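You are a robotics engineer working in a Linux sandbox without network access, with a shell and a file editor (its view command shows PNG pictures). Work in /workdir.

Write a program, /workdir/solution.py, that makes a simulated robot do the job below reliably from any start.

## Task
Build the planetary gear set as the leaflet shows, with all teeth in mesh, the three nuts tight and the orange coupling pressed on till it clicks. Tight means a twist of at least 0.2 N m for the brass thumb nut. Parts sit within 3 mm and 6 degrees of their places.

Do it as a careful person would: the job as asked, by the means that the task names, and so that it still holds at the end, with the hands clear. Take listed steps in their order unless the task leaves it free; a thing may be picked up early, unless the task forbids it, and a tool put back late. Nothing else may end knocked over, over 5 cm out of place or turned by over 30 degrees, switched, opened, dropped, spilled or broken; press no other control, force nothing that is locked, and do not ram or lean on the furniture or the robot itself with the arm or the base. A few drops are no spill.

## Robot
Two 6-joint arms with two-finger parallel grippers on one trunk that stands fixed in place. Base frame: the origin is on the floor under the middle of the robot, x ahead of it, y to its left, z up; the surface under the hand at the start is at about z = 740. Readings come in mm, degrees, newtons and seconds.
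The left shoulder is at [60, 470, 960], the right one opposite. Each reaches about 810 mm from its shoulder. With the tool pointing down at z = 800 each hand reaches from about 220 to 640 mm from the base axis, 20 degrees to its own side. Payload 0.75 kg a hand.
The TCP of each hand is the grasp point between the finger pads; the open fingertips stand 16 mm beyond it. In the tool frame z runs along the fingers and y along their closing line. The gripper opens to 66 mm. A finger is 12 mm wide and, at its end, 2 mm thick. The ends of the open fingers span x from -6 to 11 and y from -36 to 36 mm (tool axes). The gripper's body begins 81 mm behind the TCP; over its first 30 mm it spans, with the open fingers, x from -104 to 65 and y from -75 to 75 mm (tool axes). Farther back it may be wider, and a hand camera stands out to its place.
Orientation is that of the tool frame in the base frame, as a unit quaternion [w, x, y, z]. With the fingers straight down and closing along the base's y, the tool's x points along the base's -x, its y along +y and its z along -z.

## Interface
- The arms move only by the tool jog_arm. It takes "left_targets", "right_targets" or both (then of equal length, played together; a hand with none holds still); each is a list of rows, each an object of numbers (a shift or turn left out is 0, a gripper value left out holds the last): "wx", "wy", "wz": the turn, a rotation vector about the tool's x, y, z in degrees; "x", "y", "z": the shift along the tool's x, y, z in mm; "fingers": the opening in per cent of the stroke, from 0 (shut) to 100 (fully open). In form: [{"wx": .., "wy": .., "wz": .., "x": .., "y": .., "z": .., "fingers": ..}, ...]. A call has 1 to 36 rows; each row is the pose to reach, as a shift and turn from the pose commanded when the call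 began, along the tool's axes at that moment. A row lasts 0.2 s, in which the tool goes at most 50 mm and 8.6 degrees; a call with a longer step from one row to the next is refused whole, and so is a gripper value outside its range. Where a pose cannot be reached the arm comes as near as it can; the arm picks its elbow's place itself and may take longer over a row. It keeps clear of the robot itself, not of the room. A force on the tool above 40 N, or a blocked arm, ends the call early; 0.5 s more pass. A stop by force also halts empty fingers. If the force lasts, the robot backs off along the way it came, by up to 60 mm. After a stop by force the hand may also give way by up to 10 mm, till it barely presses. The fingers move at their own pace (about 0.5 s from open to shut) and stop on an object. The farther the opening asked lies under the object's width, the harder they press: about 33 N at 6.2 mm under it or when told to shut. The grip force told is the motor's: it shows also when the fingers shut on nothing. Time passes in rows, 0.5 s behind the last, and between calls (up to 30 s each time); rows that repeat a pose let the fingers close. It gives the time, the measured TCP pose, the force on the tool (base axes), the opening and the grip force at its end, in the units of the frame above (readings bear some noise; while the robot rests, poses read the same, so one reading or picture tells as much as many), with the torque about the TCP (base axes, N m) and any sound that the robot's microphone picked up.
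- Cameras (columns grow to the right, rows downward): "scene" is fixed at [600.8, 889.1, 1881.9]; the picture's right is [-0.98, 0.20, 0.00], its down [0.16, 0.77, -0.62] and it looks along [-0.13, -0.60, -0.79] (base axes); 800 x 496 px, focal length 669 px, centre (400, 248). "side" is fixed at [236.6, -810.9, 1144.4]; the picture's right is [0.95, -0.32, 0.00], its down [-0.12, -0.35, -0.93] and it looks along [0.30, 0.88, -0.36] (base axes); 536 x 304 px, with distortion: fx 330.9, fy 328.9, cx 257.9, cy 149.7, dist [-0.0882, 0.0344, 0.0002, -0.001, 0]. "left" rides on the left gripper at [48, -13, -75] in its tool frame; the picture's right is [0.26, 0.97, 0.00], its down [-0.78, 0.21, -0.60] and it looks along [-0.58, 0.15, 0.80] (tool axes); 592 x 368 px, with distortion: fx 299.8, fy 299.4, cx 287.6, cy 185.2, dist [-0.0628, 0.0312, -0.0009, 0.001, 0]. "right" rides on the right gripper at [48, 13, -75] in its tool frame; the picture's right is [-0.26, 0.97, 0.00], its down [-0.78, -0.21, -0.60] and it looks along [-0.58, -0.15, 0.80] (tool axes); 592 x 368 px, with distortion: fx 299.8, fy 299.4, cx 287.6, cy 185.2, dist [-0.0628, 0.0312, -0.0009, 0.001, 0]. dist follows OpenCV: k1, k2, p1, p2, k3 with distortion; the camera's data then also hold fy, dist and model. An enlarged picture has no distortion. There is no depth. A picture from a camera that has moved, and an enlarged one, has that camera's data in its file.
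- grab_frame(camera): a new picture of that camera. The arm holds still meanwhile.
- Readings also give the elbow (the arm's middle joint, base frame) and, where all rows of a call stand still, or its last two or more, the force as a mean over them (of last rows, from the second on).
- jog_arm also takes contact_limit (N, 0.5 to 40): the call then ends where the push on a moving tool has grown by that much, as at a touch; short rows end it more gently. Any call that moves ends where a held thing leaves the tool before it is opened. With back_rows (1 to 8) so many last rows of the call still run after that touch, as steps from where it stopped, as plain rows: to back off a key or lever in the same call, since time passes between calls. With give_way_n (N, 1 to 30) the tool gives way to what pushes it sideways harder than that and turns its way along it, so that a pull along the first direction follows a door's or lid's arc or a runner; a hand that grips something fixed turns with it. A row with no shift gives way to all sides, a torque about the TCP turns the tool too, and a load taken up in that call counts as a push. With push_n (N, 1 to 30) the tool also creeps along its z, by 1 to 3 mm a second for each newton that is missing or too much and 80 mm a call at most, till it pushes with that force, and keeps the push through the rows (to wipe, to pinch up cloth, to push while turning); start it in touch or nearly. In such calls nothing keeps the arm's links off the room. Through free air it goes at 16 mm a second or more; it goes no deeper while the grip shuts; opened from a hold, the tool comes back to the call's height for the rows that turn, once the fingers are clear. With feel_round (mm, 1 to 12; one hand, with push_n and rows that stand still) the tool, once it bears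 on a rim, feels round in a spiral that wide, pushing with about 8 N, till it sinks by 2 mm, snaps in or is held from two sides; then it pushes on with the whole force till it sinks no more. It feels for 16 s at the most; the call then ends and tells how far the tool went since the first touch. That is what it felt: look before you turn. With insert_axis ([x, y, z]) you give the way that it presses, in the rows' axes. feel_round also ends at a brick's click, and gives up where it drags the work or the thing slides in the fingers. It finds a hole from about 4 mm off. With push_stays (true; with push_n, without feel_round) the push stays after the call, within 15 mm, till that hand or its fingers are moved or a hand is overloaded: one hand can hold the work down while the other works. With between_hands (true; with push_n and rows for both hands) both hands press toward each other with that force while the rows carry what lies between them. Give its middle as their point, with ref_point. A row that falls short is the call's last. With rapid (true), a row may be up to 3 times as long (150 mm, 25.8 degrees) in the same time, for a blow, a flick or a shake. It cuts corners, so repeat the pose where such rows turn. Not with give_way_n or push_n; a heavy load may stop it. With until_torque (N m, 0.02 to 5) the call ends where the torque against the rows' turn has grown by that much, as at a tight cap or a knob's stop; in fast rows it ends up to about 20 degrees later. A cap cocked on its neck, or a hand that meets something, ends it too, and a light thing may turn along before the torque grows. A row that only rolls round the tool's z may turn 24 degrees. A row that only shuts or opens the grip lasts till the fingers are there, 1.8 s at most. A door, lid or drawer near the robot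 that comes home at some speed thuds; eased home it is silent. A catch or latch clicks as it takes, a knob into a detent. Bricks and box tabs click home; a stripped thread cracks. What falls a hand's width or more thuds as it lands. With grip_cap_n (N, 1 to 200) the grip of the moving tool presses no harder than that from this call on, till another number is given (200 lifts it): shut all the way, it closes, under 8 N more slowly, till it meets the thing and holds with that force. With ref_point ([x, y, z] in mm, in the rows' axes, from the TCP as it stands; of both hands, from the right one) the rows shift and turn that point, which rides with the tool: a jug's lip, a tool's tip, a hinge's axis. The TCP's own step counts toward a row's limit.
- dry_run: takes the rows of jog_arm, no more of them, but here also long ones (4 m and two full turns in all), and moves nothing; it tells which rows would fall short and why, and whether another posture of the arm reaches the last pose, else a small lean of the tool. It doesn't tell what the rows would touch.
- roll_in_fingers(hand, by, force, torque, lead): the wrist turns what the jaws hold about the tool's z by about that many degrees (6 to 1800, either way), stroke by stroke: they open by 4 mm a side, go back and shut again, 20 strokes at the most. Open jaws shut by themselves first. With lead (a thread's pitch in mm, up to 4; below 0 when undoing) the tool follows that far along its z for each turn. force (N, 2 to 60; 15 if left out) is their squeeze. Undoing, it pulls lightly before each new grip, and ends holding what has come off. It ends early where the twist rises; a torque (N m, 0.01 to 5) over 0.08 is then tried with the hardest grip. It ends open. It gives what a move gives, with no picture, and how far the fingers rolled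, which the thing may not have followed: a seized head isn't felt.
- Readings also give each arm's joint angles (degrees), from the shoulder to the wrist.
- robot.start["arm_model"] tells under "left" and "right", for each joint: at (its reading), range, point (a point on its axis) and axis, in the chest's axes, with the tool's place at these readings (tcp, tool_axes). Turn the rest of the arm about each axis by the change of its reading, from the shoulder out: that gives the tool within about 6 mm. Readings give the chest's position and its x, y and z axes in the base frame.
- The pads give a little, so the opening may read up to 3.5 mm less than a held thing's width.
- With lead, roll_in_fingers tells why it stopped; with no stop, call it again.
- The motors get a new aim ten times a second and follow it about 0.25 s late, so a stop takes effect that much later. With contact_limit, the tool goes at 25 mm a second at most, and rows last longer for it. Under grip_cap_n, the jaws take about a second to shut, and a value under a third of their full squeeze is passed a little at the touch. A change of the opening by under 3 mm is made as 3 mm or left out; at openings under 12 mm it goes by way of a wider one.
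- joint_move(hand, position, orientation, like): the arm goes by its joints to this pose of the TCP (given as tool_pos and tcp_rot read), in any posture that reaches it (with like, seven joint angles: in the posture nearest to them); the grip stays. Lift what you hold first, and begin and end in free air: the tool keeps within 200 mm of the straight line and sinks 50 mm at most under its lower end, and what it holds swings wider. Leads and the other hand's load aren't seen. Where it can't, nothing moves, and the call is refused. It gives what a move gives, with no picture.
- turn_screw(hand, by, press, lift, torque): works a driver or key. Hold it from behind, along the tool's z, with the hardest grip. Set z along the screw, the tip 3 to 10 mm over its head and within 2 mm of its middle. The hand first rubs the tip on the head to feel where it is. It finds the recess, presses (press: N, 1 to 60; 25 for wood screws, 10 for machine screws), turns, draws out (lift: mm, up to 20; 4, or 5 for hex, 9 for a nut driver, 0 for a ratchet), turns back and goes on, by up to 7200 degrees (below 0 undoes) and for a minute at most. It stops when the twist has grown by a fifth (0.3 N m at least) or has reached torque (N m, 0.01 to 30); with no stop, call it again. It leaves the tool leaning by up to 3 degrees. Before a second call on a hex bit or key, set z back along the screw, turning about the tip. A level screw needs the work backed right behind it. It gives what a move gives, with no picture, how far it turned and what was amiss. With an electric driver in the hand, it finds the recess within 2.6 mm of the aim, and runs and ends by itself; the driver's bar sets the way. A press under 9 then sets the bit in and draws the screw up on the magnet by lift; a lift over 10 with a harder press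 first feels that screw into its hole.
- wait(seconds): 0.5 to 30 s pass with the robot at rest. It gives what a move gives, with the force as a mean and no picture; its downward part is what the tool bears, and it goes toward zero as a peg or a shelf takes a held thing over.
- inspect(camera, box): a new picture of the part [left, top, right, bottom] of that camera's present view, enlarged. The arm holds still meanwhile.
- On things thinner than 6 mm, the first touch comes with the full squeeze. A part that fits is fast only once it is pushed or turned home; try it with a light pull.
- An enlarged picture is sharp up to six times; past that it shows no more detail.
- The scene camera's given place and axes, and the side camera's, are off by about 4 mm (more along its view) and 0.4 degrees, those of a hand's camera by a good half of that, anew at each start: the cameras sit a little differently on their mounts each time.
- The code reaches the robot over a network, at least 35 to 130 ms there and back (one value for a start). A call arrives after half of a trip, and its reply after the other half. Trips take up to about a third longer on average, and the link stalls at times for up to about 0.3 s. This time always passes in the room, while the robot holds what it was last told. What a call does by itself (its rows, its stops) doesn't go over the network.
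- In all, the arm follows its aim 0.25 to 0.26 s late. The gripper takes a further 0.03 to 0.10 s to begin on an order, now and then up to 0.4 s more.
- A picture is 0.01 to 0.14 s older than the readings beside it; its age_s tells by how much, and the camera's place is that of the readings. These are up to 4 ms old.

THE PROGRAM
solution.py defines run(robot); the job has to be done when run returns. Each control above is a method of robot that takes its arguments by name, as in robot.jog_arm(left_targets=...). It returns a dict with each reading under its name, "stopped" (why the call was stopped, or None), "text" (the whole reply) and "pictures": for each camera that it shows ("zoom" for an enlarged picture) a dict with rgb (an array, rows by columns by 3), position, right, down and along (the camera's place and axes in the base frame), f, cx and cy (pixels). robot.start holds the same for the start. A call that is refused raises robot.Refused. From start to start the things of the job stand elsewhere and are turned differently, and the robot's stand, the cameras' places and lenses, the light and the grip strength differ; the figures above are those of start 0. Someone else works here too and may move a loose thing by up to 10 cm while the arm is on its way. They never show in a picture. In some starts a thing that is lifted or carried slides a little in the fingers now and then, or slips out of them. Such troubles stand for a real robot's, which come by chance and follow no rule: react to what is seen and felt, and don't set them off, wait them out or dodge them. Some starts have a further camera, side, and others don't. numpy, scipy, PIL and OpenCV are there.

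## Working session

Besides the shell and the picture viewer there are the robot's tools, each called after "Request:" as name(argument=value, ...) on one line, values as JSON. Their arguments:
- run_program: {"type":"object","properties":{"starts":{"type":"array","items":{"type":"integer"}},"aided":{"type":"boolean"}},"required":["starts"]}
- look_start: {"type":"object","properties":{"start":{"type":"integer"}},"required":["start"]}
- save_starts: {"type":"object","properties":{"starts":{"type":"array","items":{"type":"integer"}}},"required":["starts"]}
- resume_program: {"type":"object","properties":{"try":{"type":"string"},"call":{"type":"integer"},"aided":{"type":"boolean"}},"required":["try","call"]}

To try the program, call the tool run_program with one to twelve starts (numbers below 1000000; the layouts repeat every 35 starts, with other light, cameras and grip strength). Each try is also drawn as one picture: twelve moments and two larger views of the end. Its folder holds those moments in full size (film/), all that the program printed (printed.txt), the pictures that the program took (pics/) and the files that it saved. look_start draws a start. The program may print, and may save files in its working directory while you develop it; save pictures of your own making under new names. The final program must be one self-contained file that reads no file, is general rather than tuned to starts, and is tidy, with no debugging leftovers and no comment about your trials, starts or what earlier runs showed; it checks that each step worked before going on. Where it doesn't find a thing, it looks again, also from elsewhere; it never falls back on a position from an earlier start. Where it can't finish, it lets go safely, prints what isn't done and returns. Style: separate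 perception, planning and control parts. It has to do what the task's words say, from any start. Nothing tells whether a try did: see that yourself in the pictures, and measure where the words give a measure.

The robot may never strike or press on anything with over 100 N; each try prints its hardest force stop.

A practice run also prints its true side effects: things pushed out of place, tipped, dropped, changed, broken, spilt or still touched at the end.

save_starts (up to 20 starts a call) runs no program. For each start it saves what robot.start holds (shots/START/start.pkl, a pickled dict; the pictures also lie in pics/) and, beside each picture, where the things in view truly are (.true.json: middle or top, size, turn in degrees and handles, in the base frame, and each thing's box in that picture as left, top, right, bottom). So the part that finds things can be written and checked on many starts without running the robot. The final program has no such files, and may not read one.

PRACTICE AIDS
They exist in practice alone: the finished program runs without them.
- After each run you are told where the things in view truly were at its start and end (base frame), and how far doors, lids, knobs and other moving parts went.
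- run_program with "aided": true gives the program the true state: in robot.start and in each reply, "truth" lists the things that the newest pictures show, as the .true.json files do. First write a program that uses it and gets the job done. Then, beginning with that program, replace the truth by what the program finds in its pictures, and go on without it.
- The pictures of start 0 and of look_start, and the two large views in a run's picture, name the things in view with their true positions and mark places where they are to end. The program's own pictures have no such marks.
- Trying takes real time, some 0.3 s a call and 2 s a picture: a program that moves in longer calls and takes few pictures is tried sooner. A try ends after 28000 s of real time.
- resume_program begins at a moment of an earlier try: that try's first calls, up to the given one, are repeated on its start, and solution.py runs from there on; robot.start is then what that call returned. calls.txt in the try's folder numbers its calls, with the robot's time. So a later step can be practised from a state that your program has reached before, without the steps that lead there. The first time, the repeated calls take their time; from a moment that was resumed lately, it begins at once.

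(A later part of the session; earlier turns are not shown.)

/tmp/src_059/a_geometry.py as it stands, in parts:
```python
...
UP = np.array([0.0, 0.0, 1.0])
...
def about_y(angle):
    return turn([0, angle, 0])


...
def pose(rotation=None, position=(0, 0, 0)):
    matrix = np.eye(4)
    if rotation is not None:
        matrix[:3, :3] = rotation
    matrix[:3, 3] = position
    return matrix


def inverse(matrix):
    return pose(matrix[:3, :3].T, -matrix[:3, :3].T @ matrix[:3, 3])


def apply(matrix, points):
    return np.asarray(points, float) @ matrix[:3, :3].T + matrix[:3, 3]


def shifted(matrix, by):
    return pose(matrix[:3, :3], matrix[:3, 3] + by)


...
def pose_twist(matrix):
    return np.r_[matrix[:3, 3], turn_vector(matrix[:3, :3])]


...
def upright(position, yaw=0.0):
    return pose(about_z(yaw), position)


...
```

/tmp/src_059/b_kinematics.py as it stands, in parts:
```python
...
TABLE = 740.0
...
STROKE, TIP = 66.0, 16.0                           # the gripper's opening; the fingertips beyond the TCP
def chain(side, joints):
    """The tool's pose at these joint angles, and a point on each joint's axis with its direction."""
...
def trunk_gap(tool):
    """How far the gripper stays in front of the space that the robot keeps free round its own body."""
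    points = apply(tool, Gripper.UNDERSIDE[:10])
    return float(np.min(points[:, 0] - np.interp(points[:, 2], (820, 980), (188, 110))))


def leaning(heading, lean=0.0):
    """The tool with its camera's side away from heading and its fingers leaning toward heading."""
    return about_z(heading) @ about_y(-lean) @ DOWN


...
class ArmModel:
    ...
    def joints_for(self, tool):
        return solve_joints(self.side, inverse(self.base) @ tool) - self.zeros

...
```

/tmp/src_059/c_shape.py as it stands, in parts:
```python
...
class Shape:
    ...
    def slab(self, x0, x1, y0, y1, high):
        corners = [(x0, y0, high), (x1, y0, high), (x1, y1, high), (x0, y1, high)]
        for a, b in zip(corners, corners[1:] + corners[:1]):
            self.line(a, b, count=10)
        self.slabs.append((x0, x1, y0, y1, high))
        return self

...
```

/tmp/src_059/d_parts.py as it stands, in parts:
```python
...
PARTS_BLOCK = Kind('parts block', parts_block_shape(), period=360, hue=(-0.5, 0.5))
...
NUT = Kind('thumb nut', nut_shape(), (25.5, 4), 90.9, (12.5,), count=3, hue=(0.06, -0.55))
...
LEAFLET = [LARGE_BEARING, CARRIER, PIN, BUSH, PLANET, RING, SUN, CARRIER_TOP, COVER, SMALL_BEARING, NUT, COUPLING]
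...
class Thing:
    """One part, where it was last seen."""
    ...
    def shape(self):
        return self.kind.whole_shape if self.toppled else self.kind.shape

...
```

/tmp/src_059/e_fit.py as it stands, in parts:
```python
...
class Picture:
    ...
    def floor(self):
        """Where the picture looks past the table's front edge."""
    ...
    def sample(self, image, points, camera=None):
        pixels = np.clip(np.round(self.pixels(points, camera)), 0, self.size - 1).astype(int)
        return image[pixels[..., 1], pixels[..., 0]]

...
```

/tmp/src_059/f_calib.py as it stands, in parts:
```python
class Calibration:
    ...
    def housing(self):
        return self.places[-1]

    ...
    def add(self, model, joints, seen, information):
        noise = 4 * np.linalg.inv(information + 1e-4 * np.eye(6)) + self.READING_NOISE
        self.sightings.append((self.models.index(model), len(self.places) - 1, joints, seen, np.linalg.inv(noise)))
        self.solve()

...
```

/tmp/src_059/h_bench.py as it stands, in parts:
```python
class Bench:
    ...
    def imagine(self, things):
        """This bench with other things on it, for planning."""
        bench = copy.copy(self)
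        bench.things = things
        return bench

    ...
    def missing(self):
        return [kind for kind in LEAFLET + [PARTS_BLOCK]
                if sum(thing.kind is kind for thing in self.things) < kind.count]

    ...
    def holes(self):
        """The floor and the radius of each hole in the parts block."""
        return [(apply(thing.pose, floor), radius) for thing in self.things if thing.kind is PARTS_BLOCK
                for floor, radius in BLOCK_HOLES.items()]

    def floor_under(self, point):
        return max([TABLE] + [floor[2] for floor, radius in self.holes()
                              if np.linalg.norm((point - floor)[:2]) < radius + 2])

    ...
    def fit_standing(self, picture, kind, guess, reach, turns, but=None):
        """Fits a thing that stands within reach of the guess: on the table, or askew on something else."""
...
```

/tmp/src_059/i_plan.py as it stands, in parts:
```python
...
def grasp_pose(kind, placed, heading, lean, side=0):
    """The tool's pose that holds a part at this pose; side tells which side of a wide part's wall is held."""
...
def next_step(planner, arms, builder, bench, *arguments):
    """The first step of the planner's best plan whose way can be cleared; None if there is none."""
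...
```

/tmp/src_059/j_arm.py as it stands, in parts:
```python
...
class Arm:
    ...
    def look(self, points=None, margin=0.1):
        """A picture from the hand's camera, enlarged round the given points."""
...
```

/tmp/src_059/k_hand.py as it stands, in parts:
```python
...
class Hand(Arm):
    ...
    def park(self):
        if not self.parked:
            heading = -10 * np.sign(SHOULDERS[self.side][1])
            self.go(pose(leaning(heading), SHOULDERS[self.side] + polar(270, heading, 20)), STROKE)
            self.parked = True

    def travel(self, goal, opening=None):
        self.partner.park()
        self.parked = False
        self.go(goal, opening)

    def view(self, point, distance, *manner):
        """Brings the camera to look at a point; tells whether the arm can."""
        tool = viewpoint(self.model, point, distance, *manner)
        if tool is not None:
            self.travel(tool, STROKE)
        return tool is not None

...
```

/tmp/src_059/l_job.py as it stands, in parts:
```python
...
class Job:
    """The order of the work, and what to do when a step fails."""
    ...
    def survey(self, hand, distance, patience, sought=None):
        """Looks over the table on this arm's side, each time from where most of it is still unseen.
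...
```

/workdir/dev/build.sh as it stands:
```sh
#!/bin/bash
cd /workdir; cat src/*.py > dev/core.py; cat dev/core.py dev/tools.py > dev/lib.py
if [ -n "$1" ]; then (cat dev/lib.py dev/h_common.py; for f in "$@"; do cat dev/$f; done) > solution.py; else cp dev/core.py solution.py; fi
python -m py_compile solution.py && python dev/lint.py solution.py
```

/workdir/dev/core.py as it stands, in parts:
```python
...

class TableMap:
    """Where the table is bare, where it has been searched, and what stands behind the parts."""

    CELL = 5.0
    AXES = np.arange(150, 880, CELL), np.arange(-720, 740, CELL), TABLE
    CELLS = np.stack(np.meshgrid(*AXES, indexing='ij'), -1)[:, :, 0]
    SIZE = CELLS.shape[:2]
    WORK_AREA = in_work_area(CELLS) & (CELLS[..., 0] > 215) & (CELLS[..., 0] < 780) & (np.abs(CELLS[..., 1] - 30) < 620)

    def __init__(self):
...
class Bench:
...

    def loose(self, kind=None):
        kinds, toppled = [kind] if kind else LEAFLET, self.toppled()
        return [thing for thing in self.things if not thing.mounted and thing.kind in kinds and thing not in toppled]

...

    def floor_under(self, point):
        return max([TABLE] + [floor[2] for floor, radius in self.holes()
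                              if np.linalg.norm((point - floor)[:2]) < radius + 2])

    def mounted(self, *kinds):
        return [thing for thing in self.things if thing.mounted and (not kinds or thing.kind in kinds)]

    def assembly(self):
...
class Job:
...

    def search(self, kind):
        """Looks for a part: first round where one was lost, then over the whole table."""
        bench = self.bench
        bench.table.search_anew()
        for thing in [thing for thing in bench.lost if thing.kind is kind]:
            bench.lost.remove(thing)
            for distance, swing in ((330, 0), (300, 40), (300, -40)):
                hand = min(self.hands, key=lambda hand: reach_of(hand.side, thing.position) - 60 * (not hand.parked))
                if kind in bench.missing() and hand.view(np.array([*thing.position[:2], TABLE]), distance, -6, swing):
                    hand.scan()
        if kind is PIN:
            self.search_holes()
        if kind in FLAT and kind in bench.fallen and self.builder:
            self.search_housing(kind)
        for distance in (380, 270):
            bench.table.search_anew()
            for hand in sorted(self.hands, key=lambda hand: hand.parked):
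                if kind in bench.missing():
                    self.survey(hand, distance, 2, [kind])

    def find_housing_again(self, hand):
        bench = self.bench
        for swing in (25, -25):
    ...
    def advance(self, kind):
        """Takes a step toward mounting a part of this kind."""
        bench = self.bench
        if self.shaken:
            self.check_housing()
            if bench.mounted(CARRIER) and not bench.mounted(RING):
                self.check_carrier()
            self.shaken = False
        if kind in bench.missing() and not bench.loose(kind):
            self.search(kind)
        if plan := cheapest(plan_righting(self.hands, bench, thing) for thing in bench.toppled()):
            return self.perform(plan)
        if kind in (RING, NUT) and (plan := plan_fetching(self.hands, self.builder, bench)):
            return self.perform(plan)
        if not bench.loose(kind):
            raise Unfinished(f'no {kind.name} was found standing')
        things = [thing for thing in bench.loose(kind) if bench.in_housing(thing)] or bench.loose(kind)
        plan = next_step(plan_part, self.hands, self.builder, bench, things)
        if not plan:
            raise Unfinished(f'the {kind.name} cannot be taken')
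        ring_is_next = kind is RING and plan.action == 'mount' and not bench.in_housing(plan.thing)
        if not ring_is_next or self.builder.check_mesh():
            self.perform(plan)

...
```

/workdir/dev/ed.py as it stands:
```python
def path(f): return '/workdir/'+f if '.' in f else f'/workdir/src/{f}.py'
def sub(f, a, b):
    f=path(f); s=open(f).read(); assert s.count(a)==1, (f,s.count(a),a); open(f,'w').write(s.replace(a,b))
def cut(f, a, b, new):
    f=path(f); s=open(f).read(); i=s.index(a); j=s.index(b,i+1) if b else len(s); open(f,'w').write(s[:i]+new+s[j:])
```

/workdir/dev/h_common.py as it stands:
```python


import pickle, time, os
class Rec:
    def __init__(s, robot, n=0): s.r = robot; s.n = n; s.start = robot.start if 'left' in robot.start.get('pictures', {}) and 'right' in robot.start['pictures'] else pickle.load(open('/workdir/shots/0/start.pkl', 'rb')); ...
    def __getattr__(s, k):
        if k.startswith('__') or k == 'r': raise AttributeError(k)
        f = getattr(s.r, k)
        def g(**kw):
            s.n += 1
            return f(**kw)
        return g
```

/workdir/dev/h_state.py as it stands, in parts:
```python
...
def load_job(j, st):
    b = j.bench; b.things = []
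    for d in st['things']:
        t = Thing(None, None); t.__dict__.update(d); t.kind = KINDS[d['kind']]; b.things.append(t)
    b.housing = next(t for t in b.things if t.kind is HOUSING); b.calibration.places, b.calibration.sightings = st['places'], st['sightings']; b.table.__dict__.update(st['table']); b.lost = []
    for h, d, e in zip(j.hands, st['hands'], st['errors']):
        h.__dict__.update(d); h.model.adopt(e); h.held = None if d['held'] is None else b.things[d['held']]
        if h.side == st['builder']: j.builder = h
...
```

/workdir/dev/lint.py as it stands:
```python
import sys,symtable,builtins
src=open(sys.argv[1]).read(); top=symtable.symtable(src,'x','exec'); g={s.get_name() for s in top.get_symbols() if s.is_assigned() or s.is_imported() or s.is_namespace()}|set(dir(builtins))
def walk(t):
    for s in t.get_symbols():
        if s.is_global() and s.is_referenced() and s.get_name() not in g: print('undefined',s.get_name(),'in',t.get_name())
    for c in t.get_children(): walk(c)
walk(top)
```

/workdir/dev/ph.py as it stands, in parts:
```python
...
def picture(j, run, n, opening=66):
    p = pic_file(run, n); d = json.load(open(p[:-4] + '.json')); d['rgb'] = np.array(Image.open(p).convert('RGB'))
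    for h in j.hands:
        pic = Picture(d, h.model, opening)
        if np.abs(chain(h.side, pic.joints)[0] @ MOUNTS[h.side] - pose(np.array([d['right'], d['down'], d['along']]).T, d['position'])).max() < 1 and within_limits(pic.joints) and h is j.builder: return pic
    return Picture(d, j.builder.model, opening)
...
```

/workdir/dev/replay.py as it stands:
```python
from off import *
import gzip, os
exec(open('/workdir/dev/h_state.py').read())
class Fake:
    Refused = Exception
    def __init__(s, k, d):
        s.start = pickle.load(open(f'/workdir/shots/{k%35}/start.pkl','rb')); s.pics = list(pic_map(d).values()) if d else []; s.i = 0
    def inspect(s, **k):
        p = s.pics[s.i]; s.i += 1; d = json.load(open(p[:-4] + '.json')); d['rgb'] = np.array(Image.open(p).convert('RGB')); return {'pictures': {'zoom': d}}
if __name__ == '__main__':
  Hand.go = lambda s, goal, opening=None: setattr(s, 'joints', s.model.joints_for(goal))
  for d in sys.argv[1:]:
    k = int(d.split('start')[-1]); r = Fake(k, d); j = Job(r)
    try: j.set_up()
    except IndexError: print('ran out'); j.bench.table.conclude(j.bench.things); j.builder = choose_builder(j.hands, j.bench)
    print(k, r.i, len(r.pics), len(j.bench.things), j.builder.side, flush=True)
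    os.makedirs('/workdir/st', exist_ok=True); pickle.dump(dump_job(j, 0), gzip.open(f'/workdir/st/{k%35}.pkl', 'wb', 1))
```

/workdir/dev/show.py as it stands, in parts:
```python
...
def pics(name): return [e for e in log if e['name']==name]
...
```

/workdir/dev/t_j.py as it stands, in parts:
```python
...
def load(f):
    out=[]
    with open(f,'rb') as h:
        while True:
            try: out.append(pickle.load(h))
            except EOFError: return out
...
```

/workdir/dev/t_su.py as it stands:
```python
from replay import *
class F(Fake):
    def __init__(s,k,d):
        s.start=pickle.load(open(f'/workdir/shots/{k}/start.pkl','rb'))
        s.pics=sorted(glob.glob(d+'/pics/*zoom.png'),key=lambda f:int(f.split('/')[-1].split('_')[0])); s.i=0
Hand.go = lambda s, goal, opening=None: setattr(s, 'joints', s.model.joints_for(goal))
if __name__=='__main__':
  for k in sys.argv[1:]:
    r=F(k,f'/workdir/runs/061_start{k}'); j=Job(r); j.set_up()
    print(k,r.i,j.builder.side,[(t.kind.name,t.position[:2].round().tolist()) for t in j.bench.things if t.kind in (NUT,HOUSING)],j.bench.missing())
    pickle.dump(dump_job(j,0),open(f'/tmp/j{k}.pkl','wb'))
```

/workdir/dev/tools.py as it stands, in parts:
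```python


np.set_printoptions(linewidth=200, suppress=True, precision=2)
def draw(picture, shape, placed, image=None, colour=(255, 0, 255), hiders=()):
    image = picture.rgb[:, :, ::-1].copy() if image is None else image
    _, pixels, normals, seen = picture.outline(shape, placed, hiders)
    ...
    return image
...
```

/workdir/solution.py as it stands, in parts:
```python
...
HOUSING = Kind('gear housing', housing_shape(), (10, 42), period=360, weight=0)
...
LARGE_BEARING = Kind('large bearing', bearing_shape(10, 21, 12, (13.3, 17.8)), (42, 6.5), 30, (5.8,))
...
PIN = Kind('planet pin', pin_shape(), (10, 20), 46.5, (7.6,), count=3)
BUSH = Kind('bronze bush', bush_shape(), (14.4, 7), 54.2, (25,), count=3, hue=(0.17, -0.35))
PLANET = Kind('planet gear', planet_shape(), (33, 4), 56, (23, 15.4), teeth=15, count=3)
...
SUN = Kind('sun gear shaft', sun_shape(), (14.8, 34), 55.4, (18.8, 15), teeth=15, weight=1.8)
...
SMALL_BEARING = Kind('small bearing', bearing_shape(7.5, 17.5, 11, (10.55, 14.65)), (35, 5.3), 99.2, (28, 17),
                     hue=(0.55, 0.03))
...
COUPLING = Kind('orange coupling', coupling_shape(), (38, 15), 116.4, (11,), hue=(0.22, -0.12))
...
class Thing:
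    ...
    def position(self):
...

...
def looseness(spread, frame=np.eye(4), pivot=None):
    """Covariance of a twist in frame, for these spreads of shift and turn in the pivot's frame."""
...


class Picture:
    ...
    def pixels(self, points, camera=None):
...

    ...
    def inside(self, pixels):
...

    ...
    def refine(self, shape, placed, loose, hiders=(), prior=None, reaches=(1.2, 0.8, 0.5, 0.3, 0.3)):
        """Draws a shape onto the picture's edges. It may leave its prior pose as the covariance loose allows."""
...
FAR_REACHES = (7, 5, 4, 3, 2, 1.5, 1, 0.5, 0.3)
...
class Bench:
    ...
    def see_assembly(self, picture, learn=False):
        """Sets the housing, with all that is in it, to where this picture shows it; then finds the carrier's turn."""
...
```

```bash
cd /workdir; python - <<'EOF'
import json,glob
for k in (196,161):
    seen={}
    for f in glob.glob(f'/workdir/shots/{k}/pics/*.true.json'):
        d=json.load(open(f)); d=d if isinstance(d,list) else list(d.values())[0]
        for t in d:
            s=json.dumps(t)
            if 'nut' in s or 'cover' in s: seen[s[:110]]=1
    print(k,*seen,sep='\n  ')
EOF
grep -n "NUT = \|LARGE_BEARING = \|HOUSING = \|^FLAT\|PLANET = \|SMALL_BEARING = " -A2 src/d_parts.py; grep -n "def housing_shape" -A28 src/d_parts.py; grep -n "^class Thing" -A45 src/*.py | cut -d- -f3-; grep -n "def send" -A45 src/j_arm.py; grep -n "def view" -A16 src/k_hand.py; grep -n "trunk_gap" src/*.py
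```

```text
147:HOUSING = Kind('gear housing', housing_shape(), (10, 42), period=360, weight=0)
148-PARTS_BLOCK = Kind('parts block', parts_block_shape(), period=360, hue=(-0.5, 0.5))
149:LARGE_BEARING = Kind('large bearing', bearing_shape(10, 21, 12, (13.3, 17.8)), (42, 6.5), 30, (5.8,))
150-CARRIER = Kind('planet carrier', carrier_shape(), (12, 29), 31, (11,), period=120, weight=1.9)
151-PIN = Kind('planet pin', pin_shape(), (10, 20), 46.5, (7.6,), count=3)
--
153:PLANET = Kind('planet gear', planet_shape(), (33, 4), 56, (23, 15.4), teeth=15, count=3)
154-RING = Kind('ring gear', ring_shape(), (12, 5), 54, (47, 17.5), period=120, weight=5.8)
155-SUN = Kind('sun gear shaft', sun_shape(), (14.8, 34), 55.4, (18.8, 15), teeth=15, weight=1.8)
--
158:SMALL_BEARING = Kind('small bearing', bearing_shape(7.5, 17.5, 11, (10.55, 14.65)), (35, 5.3), 99.2, (28, 17),
159-                     hue=(0.55, 0.03))
160:NUT = Kind('thumb nut', nut_shape(), (25.5, 4), 90.9, (12.5,), count=3, hue=(0.06, -0.55))
161-COUPLING = Kind('orange coupling', coupling_shape(), (38, 15), 116.4, (11,), hue=(0.22, -0.12))
162-TOP_HOLE = Kind('hole of the carrier top', Shape().solid(9.5, 0, 3.7), (0, 2))
--
164:FLAT = [RING, CARRIER_TOP, COVER]                   # after a fall they may lean on other things
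165-CARRIER.may_topple((33.7,), Shape())
166-PIN.may_topple((90,), Shape())
19:def housing_shape():
20-    shape = eared_disc(0, 53.9, bore=46, hole=3).post(56, 14, 51, count=4)
21-    shape.arc(46, 53.9, count=60).arcs((46, 30.1), (21.4, 34.7), (25.7, 35.8), count=24)
22-    shape.solid(25.7, 30, 35.8, bore=21.6).slab(-88, 80, -80, 80, 12)
23-    for stud in STUDS:
24-        shape.post(3, 57, 97, stud, count=8).arc(1.95, 101, stud, count=6).solid(3, 54, 101, stud)
25-    return shape
26-
27-
28-def spider(shape, hub, end, low, high):
29-    """Adds the three arms of the carrier or its top."""
30-    for hole in PIN_HOLES:
31-        along = pose(about_z(bearing_of(hole)))
32-        for side in (-end, end):
33-            shape.line(apply(along, [hub, side, high]), apply(along, [27, side, high]), count=5)
34-        shape.solid(end, low, high, hole * 0.5).solid(end - 2, low, high, hole * 0.6)
35-    return shape
36-
37-
38-def carrier_shape():
39-    shape = Shape().arcs((4, 44.1), (6, 41), (10, 24.7), count=18).post(6, 26, 40, count=4)
40-    shape.solid(6, 25, 41).solid(4, 41, 44.1).solid(10, 0, 24.7).solid(16, 10, 15.2)
41-    for hole in PIN_HOLES:
42-        shape.arc(5.15, 22.1, hole, count=12).arc(6.2, 23.1, hole, count=12).arc(10.05, 22.7, hole, count=20)
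43-        shape.post(10, 11, 21, hole, count=3).solid(10, 10, 22.7, hole, bore=6.2)
44-    return spider(shape, 15, 9.5, 10, 15.2)
45-
46-
47-def carrier_top_shape():
src/d_parts.py:177:class Thing:
    """One part, where it was last seen."""

    def __init__(self, kind, placed):
        self.kind, self.pose, self.mounted = kind, placed, False
        self.failures = []                          # the arms and headings with which a step failed on it

    def gap_to(self, point):
        """How far, seen from above, a point lies from this thing."""
        return float(np.linalg.norm(self.crown[:, :2] - point[:2], axis=1).min())

    @property
    def position(self):
        return self.pose[:3, 3]

    @property
    def toppled(self):
        return self.kind not in FLAT and tilt_of(self.pose) > TOPPLED

    @property
    def shape(self):
        return self.kind.whole_shape if self.toppled else self.kind.shape

    @property
    def crown(self):
        return apply(self.pose, self.kind.shape.crown)

    @property
    def bounds(self):
        return apply(self.pose, self.kind.bounds)
54:    def send(self, commands, opening=None, **options):
55-        """Plays commanded poses as rows; gives the reason if the call was stopped."""
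56-        steps = []
57-        for command in commands:
58-            steps += between(steps[-1] if steps else self.command, command, 48, 8.3)
59-        for first in range(0, len(steps), 36):
60-            rows = [dict(zip(('x', 'y', 'z', 'wx', 'wy', 'wz'), pose_twist(inverse(self.command) @ step).tolist()))
61-                    for step in steps[first:first + 36]]
62-            if opening is not None:
63-                rows[0]['fingers'] = float(np.clip(100 * opening / STROKE, 0, 100))
64-            self.note(self.robot.jog_arm(**{self.side + '_targets': rows}, **options))
65-            self.command = steps[first:first + 36][-1]
66-            if self.reply['stopped']:
67-                self.lose_track(stopped=True)
68-                return self.reply['stopped']
69-            if 'out of reach' in self.reply['text']:
70-                self.lose_track()
71-                return 'out of reach'
72-        return None
73-
74-    def lead_for(self, joints, force):
75-        """How far the joints' commands must lead for the fingertips to push with this force."""
76-        tool, points, axes = chain(self.side, joints)
77-        return np.cross(axes, apply(tool, Gripper.PINCH) - points) @ force / 1000 / self.STIFFNESS
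78-
79-    def follow(self, path, free=True, forces=None, **options):
80-        """Takes the tool along true poses, a row each, pushing with the given forces if any.
81-
82-        Moves in free air teach the arm its sag and friction.
83-        """
84-        sag, friction = self.droop(self.joints)
85-        last = self.joints
86-        way = np.clip((solve_joints(self.side, self.command) + sag - last) / friction, -1, 1)
87-        commands = []
88-        for tool, force in zip(path, itertools.repeat(np.zeros(3)) if forces is None else forces):
89-            goal = self.model.joints_for(self.model.bent(tool, 6))
90-            (sag, friction), lead = self.droop(goal), self.lead_for(goal, force)
91-            way, last = np.clip(way + (goal - last) / 0.04, -1, 1), goal
92-            commands.append(chain(self.side, goal - sag + lead + np.clip(way + lead / 0.07, -1, 1) * friction)[0])
93-        stopped = self.send(commands, **options)
94-        if free and forces is None and not stopped and within_limits(last) and np.abs(self.joints - last).max() < 5:
95-            miss = (self.joints - last) * (np.abs(way) > 0.99)
96-            scatter = np.clip(miss, -0.3, 0.3)
97-            self.extra_sag = np.clip(self.extra_sag + 0.3 * scatter + 0.8 * (miss - scatter), -4, 4)
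98-            self.extra_friction = np.clip(self.extra_friction - 0.08 * scatter * way, -0.4, 0.5)
99-        return stopped
61:    def view(self, point, distance, *manner):
62-        """Brings the camera to look at a point; tells whether the arm can."""
63-        tool = viewpoint(self.model, point, distance, *manner)
64-        if tool is not None:
65-            self.travel(tool, STROKE)
66-        return tool is not None
67-
68-    def scan(self):
69-        """Takes a wide picture, and a closer one of each patch in it that no known thing accounts for."""
70-        bench, wide, tried, found = self.bench, self.look(), [], []
71-
72-        def worth_a_look(patch):
73-            return (likely_kinds(patch, bench.missing()) and not bench.table.was_dismissed(patch)
74-                    and all(np.linalg.norm(patch.spot - old.spot) > 6 or patch.area < 0.7 * old.area for old in tried))
75-
76-        while patch := next(filter(worth_a_look, strange_patches(wide, bench.things)), None):
77-            tried.append(patch)
src/b_kinematics.py:52:def trunk_gap(tool):
src/b_kinematics.py:99:        return free and trunk_gap(chain(self.side, joints)[0]) > 0
src/i_plan.py:450:    return model.bent(shifted(tool, [max(0.0, -trunk_gap(chain(model.side, joints)[0])), 0, 0]), 11)
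Traceback (most recent call last):
  File "<stdin>", line 6, in <module>
TypeError: 'float' object is not iterable
```

```bash
cd /workdir/dev; cat > e.py <<'EOF'
from ed import *
sub('d_parts', ".slab(-88, 80, -80, 80, 12)", ".slab(*PLATE)")
sub('h_bench', """    def floor_under(self, point):
        return max([TABLE] + [floor[2] for floor, radius in self.holes()
                              if np.linalg.norm((point - floor)[:2]) < radius + 2])
""", """    def floor_under(self, point):
        x, y, _ = apply(inverse(self.housing.pose), point)
        if PLATE[0] < x < PLATE[1] and PLATE[2] < y < PLATE[3] and point[2] > TABLE + PLATE[4] / 2:
            return TABLE + PLATE[4]
        return max([TABLE] + [floor[2] for floor, radius in self.holes()
                              if np.linalg.norm((point - floor)[:2]) < radius + 2])
""")
sub('h_bench', """    def loose(self, kind=None):
""", """    def skimmed(self):
        \"\"\"This bench with no margin over the parts block, for a hand that has to lean far.\"\"\"
        return self.imagine([Thing(PARTS_BLOCK, shifted(thing.pose, -5 * UP)) if thing.kind is PARTS_BLOCK else thing
                             for thing in self.things])

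    def loose(self, kind=None):
""")
sub('l_job', """        plan = next_step(plan_part, self.hands, self.builder, bench, things)
        if not plan:
""", """        plan = (next_step(plan_part, self.hands, self.builder, bench, things)
                or next_step(plan_part, self.hands, self.builder, bench.skimmed(), things))
        if not plan:
""")
sub('l_job', """    def search(self, kind):
        \"\"\"Looks for a part: first round where one was lost, then over the whole table.\"\"\"
""", """    def search_plate(self, kind):
        \"\"\"Looks whether a small part has come to stand on a corner of the housing's base plate.\"\"\"
        bench = self.bench
        corners = apply(bench.housing.pose, [[x, y, PLATE[4]] for x in (-55, 55) for y in (-55, 55)])
        for swing, hand in itertools.product((0, 40, -40), sorted(self.hands, key=lambda hand: hand.parked)):
            if kind in bench.missing() and hand.view(corners.mean(0), 300, -6, swing):
                if thing := find_on_plate(bench, hand.look(bench.housing.bounds, 0.15), kind, corners):
                    bench.add(thing)

    def search(self, kind):
        \"\"\"Looks for a part: first round where one was lost, then over the whole table.\"\"\"
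""")
sub('l_job', """                    self.survey(hand, distance, 2, [kind])
""", """                    self.survey(hand, distance, 2, [kind])
        if kind in LEAFLET and not kind.period:
            self.search_plate(kind)
""")
sub('g_find', """class TableMap:
""", """def find_on_plate(bench, picture, kind, spots):
    \"\"\"A part of this kind that stands on the housing's base plate near one of the spots; None if there is none.\"\"\"
    def plausible(fit):
        on_plate = abs(fit.pose[2, 3] - TABLE - PLATE[4]) < 2
        beside_wall = np.linalg.norm((fit.pose[:3, 3] - bench.housing.position)[:2]) > 52 + kind.radius
        green = np.median(picture.sample(picture.hue, apply(fit.pose, kind.shape.faces))[:, 0]) < -0.3
        return on_plate and beside_wall and not green and fit.score > 0.55 and fit.count > 0.5 * len(kind.shape.points)

    fits = [bench.fit_standing(picture, kind, upright(spot), 45, (0,)) for spot in spots]
    fit = max(filter(plausible, fits), key=merit_of, default=None)
    return fit and Thing(kind, fit.pose)


class TableMap:
""")
EOF
python e.py; sed -n 1,18p ../src/d_parts.py; grep -n "def slab" -A12 ../src/c_shape.py; cat ../shots/196/pics/000_right.true.json | head -c 1500
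cat > /workdir/dev/h_probe.py <<'EOF'
def run(robot):
    job = Job(robot); hand=[h for h in job.hands if h.side=='right'][0]
    print([(t['name'],t.get('middle')) for t in (robot.start.get('truth') or []) if 'nut' in t.get('name','')] if isinstance(robot.start.get('truth'),list) else str(robot.start.get('truth'))[:300])
    for h in job.hands: h.park()
    tool=grasp_pose(NUT,upright([260,-191,830]),60,0); hand.travel(tool,STROKE)
    for x in (186,180,174,168,160):
      for heading,lean in ((0,0),(45,0),(70,0),(90,0),(130,0),(180,0),(0,-12),(0,-24),(90,12),(150,15),(180,15)):
        goal=chain('right',hand.model.joints_for(grasp_pose(NUT,upright([x,-191,740]),heading,abs(lean))@pose(about_y(0)) if lean>=0 else pose(leaning(heading,lean),grasp_pose(NUT,upright([x,-191,740]),heading,0)[:3,3])))[0]
        steps=[shifted(goal,UP*60),goal]
        rows=[dict(zip(('x','y','z','wx','wy','wz'),pose_twist(inverse(hand.command)@s).tolist())) for s in steps]
        try: t=robot.dry_run(right_targets=rows)['text']
        except Exception as e: t=str(e)
        print(x,heading,lean,round(trunk_gap(goal)),t[:150].replace('\n',' '))
EOF
```

```text
STUDS = [polar(66, angle)[:2] for angle in (60, 180, 300)]
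PIN_HOLES = [polar(30, angle)[:2] for angle in (0, 120, 240)]
BLOCK_HOLES = {(-87.5, 0, 4): 5.4, (-53.5, 0, 4): 5.4, (-19.5, 0, 4): 5.4, (50.3, 0, 4): 10.4}     # floor: radius


def eared_disc(low, high, bore=0.0, hole=3.35):
    """The outline that housing, ring gear and cover share: a round wall with an ear for each stud."""
    shape = Shape().solid(56, low, high, bore=bore)
    for stud in STUDS:
        angle = bearing_of(stud)
        shape.arc(56, high, start=angle + 12, end=angle + 108, count=20)
        shape.arc(9.9, high, stud, angle - 90, angle + 90, count=8).arc(hole, high, stud, count=8)
        shape.solid(10, low, high, stud, bore=hole).solid(6.5, low, high, stud * 56 / 66)
    return shape


38:    def slab(self, x0, x1, y0, y1, high):
39-        corners = [(x0, y0, high), (x1, y0, high), (x1, y1, high), (x0, y1, high)]
40-        for a, b in zip(corners, corners[1:] + corners[:1]):
41-            self.line(a, b, count=10)
42-        self.slabs.append((x0, x1, y0, y1, high))
43-        return self
44-
45-    def include(self, other, where):
46-        """Takes in another shape that stands upright at this pose."""
47-        self._add(apply(where, other.points), other.tangents @ where[:3, :3].T)
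48-        for x, y, radius, low, high, count in other.posts:
49-            self.post(radius, low + where[2, 3], high + where[2, 3], apply(where, [x, y, low]), count)
50-        for x, y, bore, radius, low, high in other.solids:
{"time_s": 0.0, "things": [{"name": "gear housing", "centre": [445.0, 100.0, 790.0], "size": [168.0, 160.0, 101.0], "yaw": -95.0, "tilt": 0, "foot_top_z": [740.0, 841.0], "box": [413, -9, 597, 114]}, {"name": "large bearing", "centre": [283.0, 121.0, 746.0], "size": [42.0, 42.0, 12.0], "yaw": 42.0, "tilt": 0, "foot_top_z": [740.0, 752.0]}, {"name": "planet carrier", "centre": [324.0, 382.0, 762.0], "size": [65.0, 72.0, 44.0], "yaw": 175.0, "tilt": 0, "foot_top_z": [740.0, 784.0]}, {"name": "planet pin", "centre": [380.0, 238.0, 756.0], "size": [10.0, 10.0, 33.0], "yaw": 173.0, "tilt": 0, "foot_top_z": [740.0, 773.0]}, {"name": "bronze bush", "centre": [540.0, 220.0, 749.0], "size": [22.0, 22.0, 17.0], "yaw": -174.0, "tilt": 0, "foot_top_z": [740.0, 757.0], "box": [573, 99, 594, 119]}, {"name": "planet gear", "centre": [255.0, 211.0, 748.0], "size": [33.0, 34.0, 15.0], "yaw": -102.0, "tilt": 0, "foot_top_z": [740.0, 755.0]}, {"name": "planet pin", "centre": [559.0, 160.0, 756.0], "size": [10.0, 10.0, 33.0], "yaw": -178.0, "tilt": 0, "foot_top_z": [740.0, 773.0]}, {"name": "bronze bush", "centre": [578.0, 333.0, 749.0], "size": [22.0, 22.0, 17.0], "yaw": -90.0, "tilt": 0, "foot_top_z": [740.0, 757.0]}, {"name": "planet gear", "centre": [406.0, 514.0, 748.0], "size": [33.0, 34.0, 15.0], "yaw": 43.0, "tilt": 0, "foot_top_z": [740.0, 755.0]}, {"name": "planet pin", "centre": [606.0, 176.0, 756.0], "size": [10.0, 10.0, 33.0], "yaw": 163.0, "tilt": 0, "foot_top_z": [740.0, 773.0]}, 
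```

```bash
cd /workdir/dev; export OMP_NUM_THREADS=1; cat > e.py <<'EOF'
from ed import *
sub('d_parts', "PIN_HOLES = [", "PLATE = (-88, 80, -80, 80, 12)                      # the housing's base: its span in x and in y, and its height\nPIN_HOLES = [")
EOF
python e.py; ./build.sh h_probe.py; python - <<'EOF'
import json
for k in (196,161):
    for c in ('right','scene'):
        print(k,[(t['name'],t['centre']) for t in json.load(open(f'/workdir/shots/{k}/pics/000_{c}.true.json'))['things'] if 'nut' in t['name'] or 'cover' in t['name']])
EOF
```

```text
196 [('housing cover', [310.0, -117.0, 756.0])]
196 [('housing cover', [310.0, -117.0, 756.0])]
161 [('housing cover', [310.0, -117.0, 756.0])]
161 [('housing cover', [310.0, -117.0, 756.0])]
```

Request:
run_program(starts=[196], aided=true)

```text
start 196: the program ran to its end; ended at 16 s after 60 calls; force stops 0; side effects: none; picture: runs/063_start196/film.png
truly, at the start (base frame, mm): gear housing middle [445.0, 100.0, 790.0], turned -95.0 degrees; large bearing middle [283.0, 121.0, 746.0], turned 42.0 degrees; planet carrier middle [324.0, 382.0, 762.0], turned 175.0 degrees; planet pin middle [380.0, 238.0, 756.0], turned 173.0 degrees; bronze bush middle [540.0, 220.0, 749.0], turned -174.0 degrees; planet gear middle [255.0, 211.0, 748.0], turned -102.0 degrees; planet pin middle [559.0, 160.0, 756.0], turned -178.0 degrees; bronze bush middle [578.0, 333.0, 749.0], turned -90.0 degrees; planet gear middle [406.0, 514.0, 748.0], turned 43.0 degrees; planet pin middle [606.0, 176.0, 756.0], turned 163.0 degrees; bronze bush middle [377.0, 273.0, 749.0], turned -178.0 degrees; planet gear middle [253.0, 299.0, 748.0], turned 121.0 degrees; ring gear middle [469.0, -107.0, 749.0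], turned -85.0 degrees; sun gear shaft middle [275.0, -8.0, 775.0], turned -60.0 degrees; carrier top middle [611.0, -255.0, 745.0], turned 65.0 degrees; housing cover middle [310.0, -117.0, 756.0], turned -88.0 degrees
truly, at the end (base frame, mm): gear housing middle [445.0, 100.0, 790.0], turned -95.0 degrees; planet carrier middle [324.0, 382.0, 762.0], turned 175.0 degrees; planet pin middle [380.0, 238.0, 756.0], turned 173.0 degrees; bronze bush middle [540.0, 220.0, 749.0], turned -174.0 degrees; planet gear middle [255.0, 211.0, 748.0], turned -102.0 degrees; planet pin middle [559.0, 160.0, 756.0], turned -178.0 degrees; bronze bush middle [578.0, 333.0, 749.0], turned -90.0 degrees; planet gear middle [406.0, 514.0, 748.0], turned 43.0 degrees; planet pin middle [606.0, 176.0, 756.0], turned 163.0 degrees; bronze bush middle [377.0, 273.0, 749.0], turned -178.0 degrees; planet gear middle [253.0, 299.0, 748.0], turned 121.0 degrees; ring gear middle [469.0, -107.0, 749.0], turned -85.0 degrees; sun gear shaft middle [275.0, -8.0, 775.0], turned -60.0 degrees; carrier top middle [611.0, -255.0, 745.0], turned 65.0 degrees; housing cover middle [310.0, -117.0, 756.0], turned -88.0 degrees; small bearing middle [590.0, -115.0, 745.0], turned -119.0 degrees
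posture reaches the las
168 0 -24 -43 right hand would fall short: row 1, 2 (row 1: the arm would meet the robot's body; short by 39.0 mm and 25.0 degrees; no clear posture reaches the las
168 90 12 -92 right hand would fall short: row 1, 2 (row 1: the arm would meet the robot's body; short by 54.0 mm and 17.0 degrees; no clear posture reaches the las
168 150 15 -51 right hand would fall short: row 1, 2 (row 1: the arm would meet the robot's body; short by 52.0 mm and 47.0 degrees; no clear posture reaches the las
168 180 15 -21 right hand would fall short: row 1, 2 (row 1: the arm would meet the robot's body; short by 48.0 mm and 58.0 degrees; no clear posture reaches the las
160 0 0 -94 right hand would fall short: row 1, 2 (row 1: the arm would meet the robot's body; short by 51.0 mm and 29.0 degrees; no clear posture reaches the las
160 45 0 -94 right hand would fall short: row 1, 2 (row 1: the arm would meet the robot's body; short by 60.0 mm and 8.0 degrees; no clear posture reaches the last
160 70 0 -102 right hand would fall short: row 1, 2 (row 1: the arm would meet the robot's body; short by 63.0 mm and 5.0 degrees; no clear posture reaches the last
160 90 0 -97 right hand would fall short: row 1, 2 (row 1: the arm would meet the robot's body; short by 63.0 mm and 17.0 degrees; no clear posture reaches the las
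160 130 0 -96 right hand would fall short: row 1, 2 (row 1: the arm would meet the robot's body; short by 61.0 mm and 40.0 degrees; no clear posture reaches the las
160 180 0 -46 right hand would fall short: row 1, 2 (row 1: the arm would meet the robot's body; short by 60.0 mm and 67.0 degrees; no clear posture reaches the las
160 0 -12 -73 right hand would fall short: row 1, 2 (row 1: the arm would meet the robot's body; short by 50.0 mm and 28.0 degrees; no clear posture reaches the las
160 0 -24 -51 right hand would fall short: row 1, 2 (row 1: the arm would meet the robot's body; short by 49.0 mm and 29.0 degrees; no clear posture reaches the las
160 90 12 -100 right hand would fall short: row 1, 2 (row 1: the arm would meet the robot's body; short by 62.0 mm and 19.0 degrees; no clear posture reaches the las
160 150 15 -59 right hand would fall short: row 1, 2 (row 1: the arm would meet the robot's body; short by 59.0 mm and 50.0 degrees; no clear posture reaches the las
160 180 15 -29 right hand would fall short: row 1, 2 (row 1: the arm would meet the robot's body; short by 57.0 mm and 64.0 degrees; no clear posture reaches the las
```

```bash
cd /workdir; cp /tmp/solution_059.py solution.py; cat $(ls -d runs/*_start196 | tail -1)/printed.txt | cut -c1-170; cd dev; export OMP_NUM_THREADS=1; cat > t_pl.py <<'EOF'
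from t_su import *
k=172
r=F(k,f'/workdir/runs/061_start{k}'); j=Job(r); load_job(j,pickle.load(open(f'/tmp/j{k}.pkl','rb'))); b=j.bench
nut=max(b.loose(NUT),key=lambda t:abs(t.position[0]-430))
b.things=[t for t in b.things if t.kind in (HOUSING,PARTS_BLOCK,COUPLING) or t is nut]; b.housing.pose[:2,3]=(447,-148)
j.builder=[h for h in j.hands if h.side=='right'][0]
p=next_step(plan_part,j.hands,j.builder,b.skimmed(),[nut]); print('plan',p and (p.cost,p.action,p.arm.side,p.grasp,p.goal[:3,3].round()))
k=174
r=F(k,f'/workdir/runs/061_start{k}'); j=Job(r); load_job(j,pickle.load(open(f'/tmp/j{k}.pkl','rb'))); b=j.bench
b.things=[b.housing]; print(len(r.pics)); import time
H=upright([398,124,740],-93); b.housing.pose=H
corners = apply(H, [[x, y, PLATE[4]] for x in (-55, 55) for y in (-55, 55)]); n=0
for i in range(len(r.pics)-130,len(r.pics)):
    d=json.load(open(r.pics[i][:-4]+'.json')); side='left' if d['position'][1]>0 else 'right'
    h=[h for h in j.hands if h.side==side][0]; r.i=i
    try: p=h.look()
    except Exception as e: continue
    if p.rgb.shape[1]<500 or not p.inside(p.pixels(corners)).all() or p.sample(p.view_depth,np.array([369,195,760.]))<15: continue
    fit=b.see_assembly(p); b.housing.pose=H; f=p.refine(HOUSING.shape,H,looseness((10,10,3,1,1,5)),reaches=FAR_REACHES); 
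    if f.score<0.4: continue
    b.housing.pose=f.pose; t0=time.time()
    out=[(kind.name,t and t.position.round().tolist()) for kind in (LARGE_BEARING,PIN,BUSH,PLANET,SUN,SMALL_BEARING,NUT,COUPLING) if (t:=find_on_plate(b,p,kind,corners))]
    print(i,side,round(f.score,2),f.pose[:3,3].round(),out,round(time.time()-t0,1),flush=True); n+=1
    if n>5: break
t=Thing(LARGE_BEARING,upright([369,195,752])); b.housing.pose=H; b.things.append(t); j.builder=[h for h in j.hands if h.side=='left'][0]
p=next_step(plan_part,j.hands,j.builder,b,[t]); print('plan',p and (p.cost,p.action,p.arm.side,p.grasp,p.goal[:3,3].round()))
EOF
timeout 100 python t_pl.py
```

```text
[]
186 0 0 -68 right hand would fall short: row 1, 2 (row 1: the arm would meet the robot's body; short by 15.0 mm and 11.0 degrees; no clear posture reaches the las
186 45 0 -68 right hand would fall short: row 1, 2 (row 1: the arm would meet the robot's body; short by 35.0 mm and 7.0 degrees; no clear posture reaches the last
186 70 0 -76 right hand would fall short: row 1, 2 (row 1: the arm would meet the robot's body; short by 38.0 mm and 4.0 degrees; no clear posture reaches the last
186 90 0 -71 right hand would fall short: row 1, 2 (row 1: the arm would meet the robot's body; short by 39.0 mm and 13.0 degrees; no clear posture reaches the las
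186 130 0 -70 right hand would fall short: row 1, 2 (row 1: the arm would meet the robot's body; short by 38.0 mm and 31.0 degrees; no clear posture reaches the las
186 180 0 -20 right hand would fall short: row 1, 2 (row 1: the arm would meet the robot's body; short by 30.0 mm and 43.0 degrees; no clear posture reaches the las
186 0 -12 -47 right hand would fall short: row 1, 2 (row 1: the arm would meet the robot's body; short by 10.0 mm and 7.0 degrees; no clear posture reaches the last
186 0 -24 -25 right hand would fall short: row 1, 2 (row 1: the arm would meet the robot's body; short by 14.0 mm and 10.0 degrees; no clear posture reaches the las
186 90 12 -74 right hand would fall short: row 1, 2 (row 1: the arm would meet the robot's body; short by 38.0 mm and 15.0 degrees; no clear posture reaches the las
186 150 15 -33 right hand would fall short: row 1, 2 (row 1: the arm would meet the robot's body; short by 33.0 mm and 37.0 degrees; no clear posture reaches the las
186 180 15 -3 right hand would fall short: row 1, 2 (row 1: the arm would meet the robot's body; short by 18.0 mm and 27.0 degrees; no clear posture reaches the las
180 0 0 -74 right hand would fall short: row 1, 2 (row 1: the arm would meet the robot's body; short by 26.0 mm and 17.0 degrees; no clear posture reaches the las
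180 45 0 -74 right hand would fall short: row 1, 2 (row 1: the arm would meet the robot's body; short by 42.0 mm and 7.0 degrees; no clear posture reaches the last
180 70 0 -82 right hand would fall short: row 1, 2 (row 1: the arm would meet the robot's body; short by 45.0 mm and 5.0 degrees; no clear posture reaches the last
180 90 0 -77 right hand would fall short: row 1, 2 (row 1: the arm would meet the robot's body; short by 44.0 mm and 14.0 degrees; no clear posture reaches the las
180 130 0 -76 right hand would fall short: row 1, 2 (row 1: the arm would meet the robot's body; short by 43.0 mm and 34.0 degrees; no clear posture reaches the las
180 180 0 -26 right hand would fall short: row 1, 2 (row 1: the arm would meet the robot's body; short by 38.0 mm and 52.0 degrees; no clear posture reaches the las
180 0 -12 -53 right hand would fall short: row 1, 2 (row 1: the arm would meet the robot's body; short by 22.0 mm and 16.0 degrees; no clear posture reaches the las
180 0 -24 -31 right hand would fall short: row 1, 2 (row 1: the arm would meet the robot's body; short by 23.0 mm and 17.0 degrees; no clear posture reaches the las
180 90 12 -80 right hand would fall short: row 1, 2 (row 1: the arm would meet the robot's body; short by 44.0 mm and 16.0 degrees; no clear posture reaches the las
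180 150 15 -39 right hand would fall short: row 1, 2 (row 1: the arm would meet the robot's body; short by 39.0 mm and 41.0 degrees; no clear posture reaches the las
180 180 15 -9 right hand would fall short: row 1, 2 (row 1: the arm would meet the robot's body; short by 32.0 mm and 44.0 degrees; no clear posture reaches the las
174 0 0 -80 right hand would fall short: row 1, 2 (row 1: the arm would meet the robot's body; short by 34.0 mm and 22.0 degrees; no clear posture reaches the las
174 45 0 -80 right hand would fall short: row 1, 2 (row 1: the arm would meet the robot's body; short by 48.0 mm and 8.0 degrees; no clear posture reaches the last
174 70 0 -88 right hand would fall short: row 1, 2 (row 1: the arm would meet the robot's body; short by 49.0 mm and 5.0 degrees; no clear posture reaches the last
174 90 0 -83 right hand would fall short: row 1, 2 (row 1: the arm would meet the robot's body; short by 50.0 mm and 16.0 degrees; no clear posture reaches the las
174 130 0 -82 right hand would fall short: row 1, 2 (row 1: the arm would meet the robot's body; short by 49.0 mm and 36.0 degrees; no clear posture reaches the las
174 180 0 -32 right hand would fall short: row 1, 2 (row 1: the arm would meet the robot's body; short by 45.0 mm and 57.0 degrees; no clear posture reaches the las
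174 0 -12 -59 right hand would fall short: row 1, 2 (row 1: the arm would meet the robot's body; short by 32.0 mm and 20.0 degrees; no clear posture reaches the las
174 0 -24 -37 right hand would fall short: row 1, 2 (row 1: the arm would meet the robot's body; short by 32.0 mm and 21.0 degrees; no clear posture reaches the las
174 90 12 -86 right hand would fall short: row 1, 2 (row 1: the arm would meet the robot's body; short by 50.0 mm and 17.0 degrees; no clear posture reaches the las
174 150 15 -45 right hand would fall short: row 1, 2 (row 1: the arm would meet the robot's body; short by 46.0 mm and 44.0 degrees; no clear posture reaches the las
174 180 15 -15 right hand would fall short: row 1, 2 (row 1: the arm would meet the robot's body; short by 41.0 mm and 53.0 degrees; no clear posture reaches the las
168 0 0 -86 right hand would fall short: row 1, 2 (row 1: the arm would meet the robot's body; short by 41.0 mm and 25.0 degrees; no clear posture reaches the las
168 45 0 -86 right hand would fall short: row 1, 2 (row 1: the arm would meet the robot's body; short by 53.0 mm and 8.0 degrees; no clear posture reaches the last
168 70 0 -94 right hand would fall short: row 1, 2 (row 1: the arm would meet the robot's body; short by 54.0 mm and 5.0 degrees; no clear posture reaches the last
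168 90 0 -89 right hand would fall short: row 1, 2 (row 1: the arm would meet the robot's body; short by 55.0 mm and 17.0 degrees; no clear posture reaches the las
168 130 0 -88 right hand would fall short: row 1, 2 (row 1: the arm would meet the robot's body; short by 54.0 mm and 38.0 degrees; no clear posture reaches the las
168 180 0 -38 right hand would fall short: row 1, 2 (row 1: the arm would meet the robot's body; short by 52.0 mm and 62.0 degrees; no clear posture reaches the las
168 0 -12 -65 right hand would fall short: row 1, 2 (row 1: the arm would meet the robot's body; short by 40.0 mm and 24.0 degrees; no clear posture reaches the las
168 0 -24 -43 right hand would fall short: row 1, 2 (row 1: the arm would meet the robot's body; short by 39.0 mm and 25.0 degrees; no clear posture reaches the las
168 90 12 -92 right hand would fall short: row 1, 2 (row 1: the arm would meet the robot's body; short by 54.0 mm and 17.0 degrees; no clear posture reaches the las
168 150 15 -51 right hand would fall short: row 1, 2 (row 1: the arm would meet the robot's body; short by 52.0 mm and 47.0 degrees; no clear posture reaches the las
168 180 15 -21 right hand would fall short: row 1, 2 (row 1: the arm would meet the robot's body; short by 48.0 mm and 58.0 degrees; no clear posture reaches the las
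160 0 0 -94 right hand would fall short: row 1, 2 (row 1: the arm would meet the robot's body; short by 51.0 mm and 29.0 degrees; no clear posture reaches the las
160 45 0 -94 right hand would fall short: row 1, 2 (row 1: the arm would meet the robot's body; short by 60.0 mm and 8.0 degrees; no clear posture reaches the last
160 70 0 -102 right hand would fall short: row 1, 2 (row 1: the arm would meet the robot's body; short by 63.0 mm and 5.0 degrees; no clear posture reaches the last
160 90 0 -97 right hand would fall short: row 1, 2 (row 1: the arm would meet the robot's body; short by 63.0 mm and 17.0 degrees; no clear posture reaches the las
160 130 0 -96 right hand would fall short: row 1, 2 (row 1: the arm would meet the robot's body; short by 61.0 mm and 40.0 degrees; no clear posture reaches the las
160 180 0 -46 right hand would fall short: row 1, 2 (row 1: the arm would meet the robot's body; short by 60.0 mm and 67.0 degrees; no clear posture reaches the las
160 0 -12 -73 right hand would fall short: row 1, 2 (row 1: the arm would meet the robot's body; short by 50.0 mm and 28.0 degrees; no clear posture reaches the las
160 0 -24 -51 right hand would fall short: row 1, 2 (row 1: the arm would meet the robot's body; short by 49.0 mm and 29.0 degrees; no clear posture reaches the las
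160 90 12 -100 right hand would fall short: row 1, 2 (row 1: the arm would meet the robot's body; short by 62.0 mm and 19.0 degrees; no clear posture reaches the las
160 150 15 -59 right hand would fall short: row 1, 2 (row 1: the arm would meet the robot's body; short by 59.0 mm and 50.0 degrees; no clear posture reaches the las
160 180 15 -29 right hand would fall short: row 1, 2 (row 1: the arm would meet the robot's body; short by 57.0 mm and 64.0 degrees; no clear posture reaches the las
plan (np.float64(13.598160098781456), 'carry', 'left', Grasp(cost=np.float64(8.136759285157128), heading=np.float64(-30.06967189833733), lean=47, side=0), array([400.,   0., 740.]))
266
171 left 0.86 [398. 123. 740.] [('large bearing', [369.0, 194.0, 752.0]), ('orange coupling', [361.0, 198.0, 752.0])] 0.8
178 left 0.83 [398. 122. 740.] [('large bearing', [369.0, 193.0, 752.0]), ('planet pin', [329.0, 142.0, 752.0]), ('orange coupling', [366.0, 192.0, 752.0])] 0.9
194 left 0.83 [398. 123. 740.] [('large bearing', [369.0, 194.0, 752.0]), ('planet pin', [363.0, 55.0, 752.0]), ('bronze bush', [326.0, 149.0, 752.0]), ('planet gear', [367.0, 195.0, 752.0]), ('small bearing', [370.0, 193.0, 752.0]), ('orange coupling', [362.0, 198.0, 752.0])] 0.9
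197 left 0.82 [397. 123. 740.] [('large bearing', [369.0, 194.0, 752.0]), ('planet pin', [328.0, 158.0, 752.0]), ('bronze bush', [328.0, 151.0, 752.0]), ('planet gear', [369.0, 196.0, 752.0]), ('small bearing', [369.0, 193.0, 752.0]), ('orange coupling', [365.0, 200.0, 752.0])] 0.8
205 left 0.87 [398. 123. 740.] [('large bearing', [369.0, 194.0, 752.0]), ('planet pin', [324.0, 146.0, 752.0]), ('planet gear', [366.0, 192.0, 752.0]), ('sun gear shaft', [366.0, 189.0, 752.0]), ('small bearing', [370.0, 193.0, 752.0])] 0.7
206 left 0.85 [398. 123. 739.] [('large bearing', [369.0, 194.0, 752.0]), ('planet pin', [333.0, 155.0, 752.0]), ('bronze bush', [370.0, 193.0, 752.0]), ('planet gear', [371.0, 194.0, 752.0]), ('small bearing', [373.0, 195.0, 752.0]), ('orange coupling', [368.0, 195.0, 752.0])] 0.7
plan (np.float64(7.144004702164319), 'mount', 'left', Grasp(cost=np.float64(3.0612219351157943), heading=np.float64(-41.66804793278685), lean=12, side=0), array([398., 124., 770.]))
```

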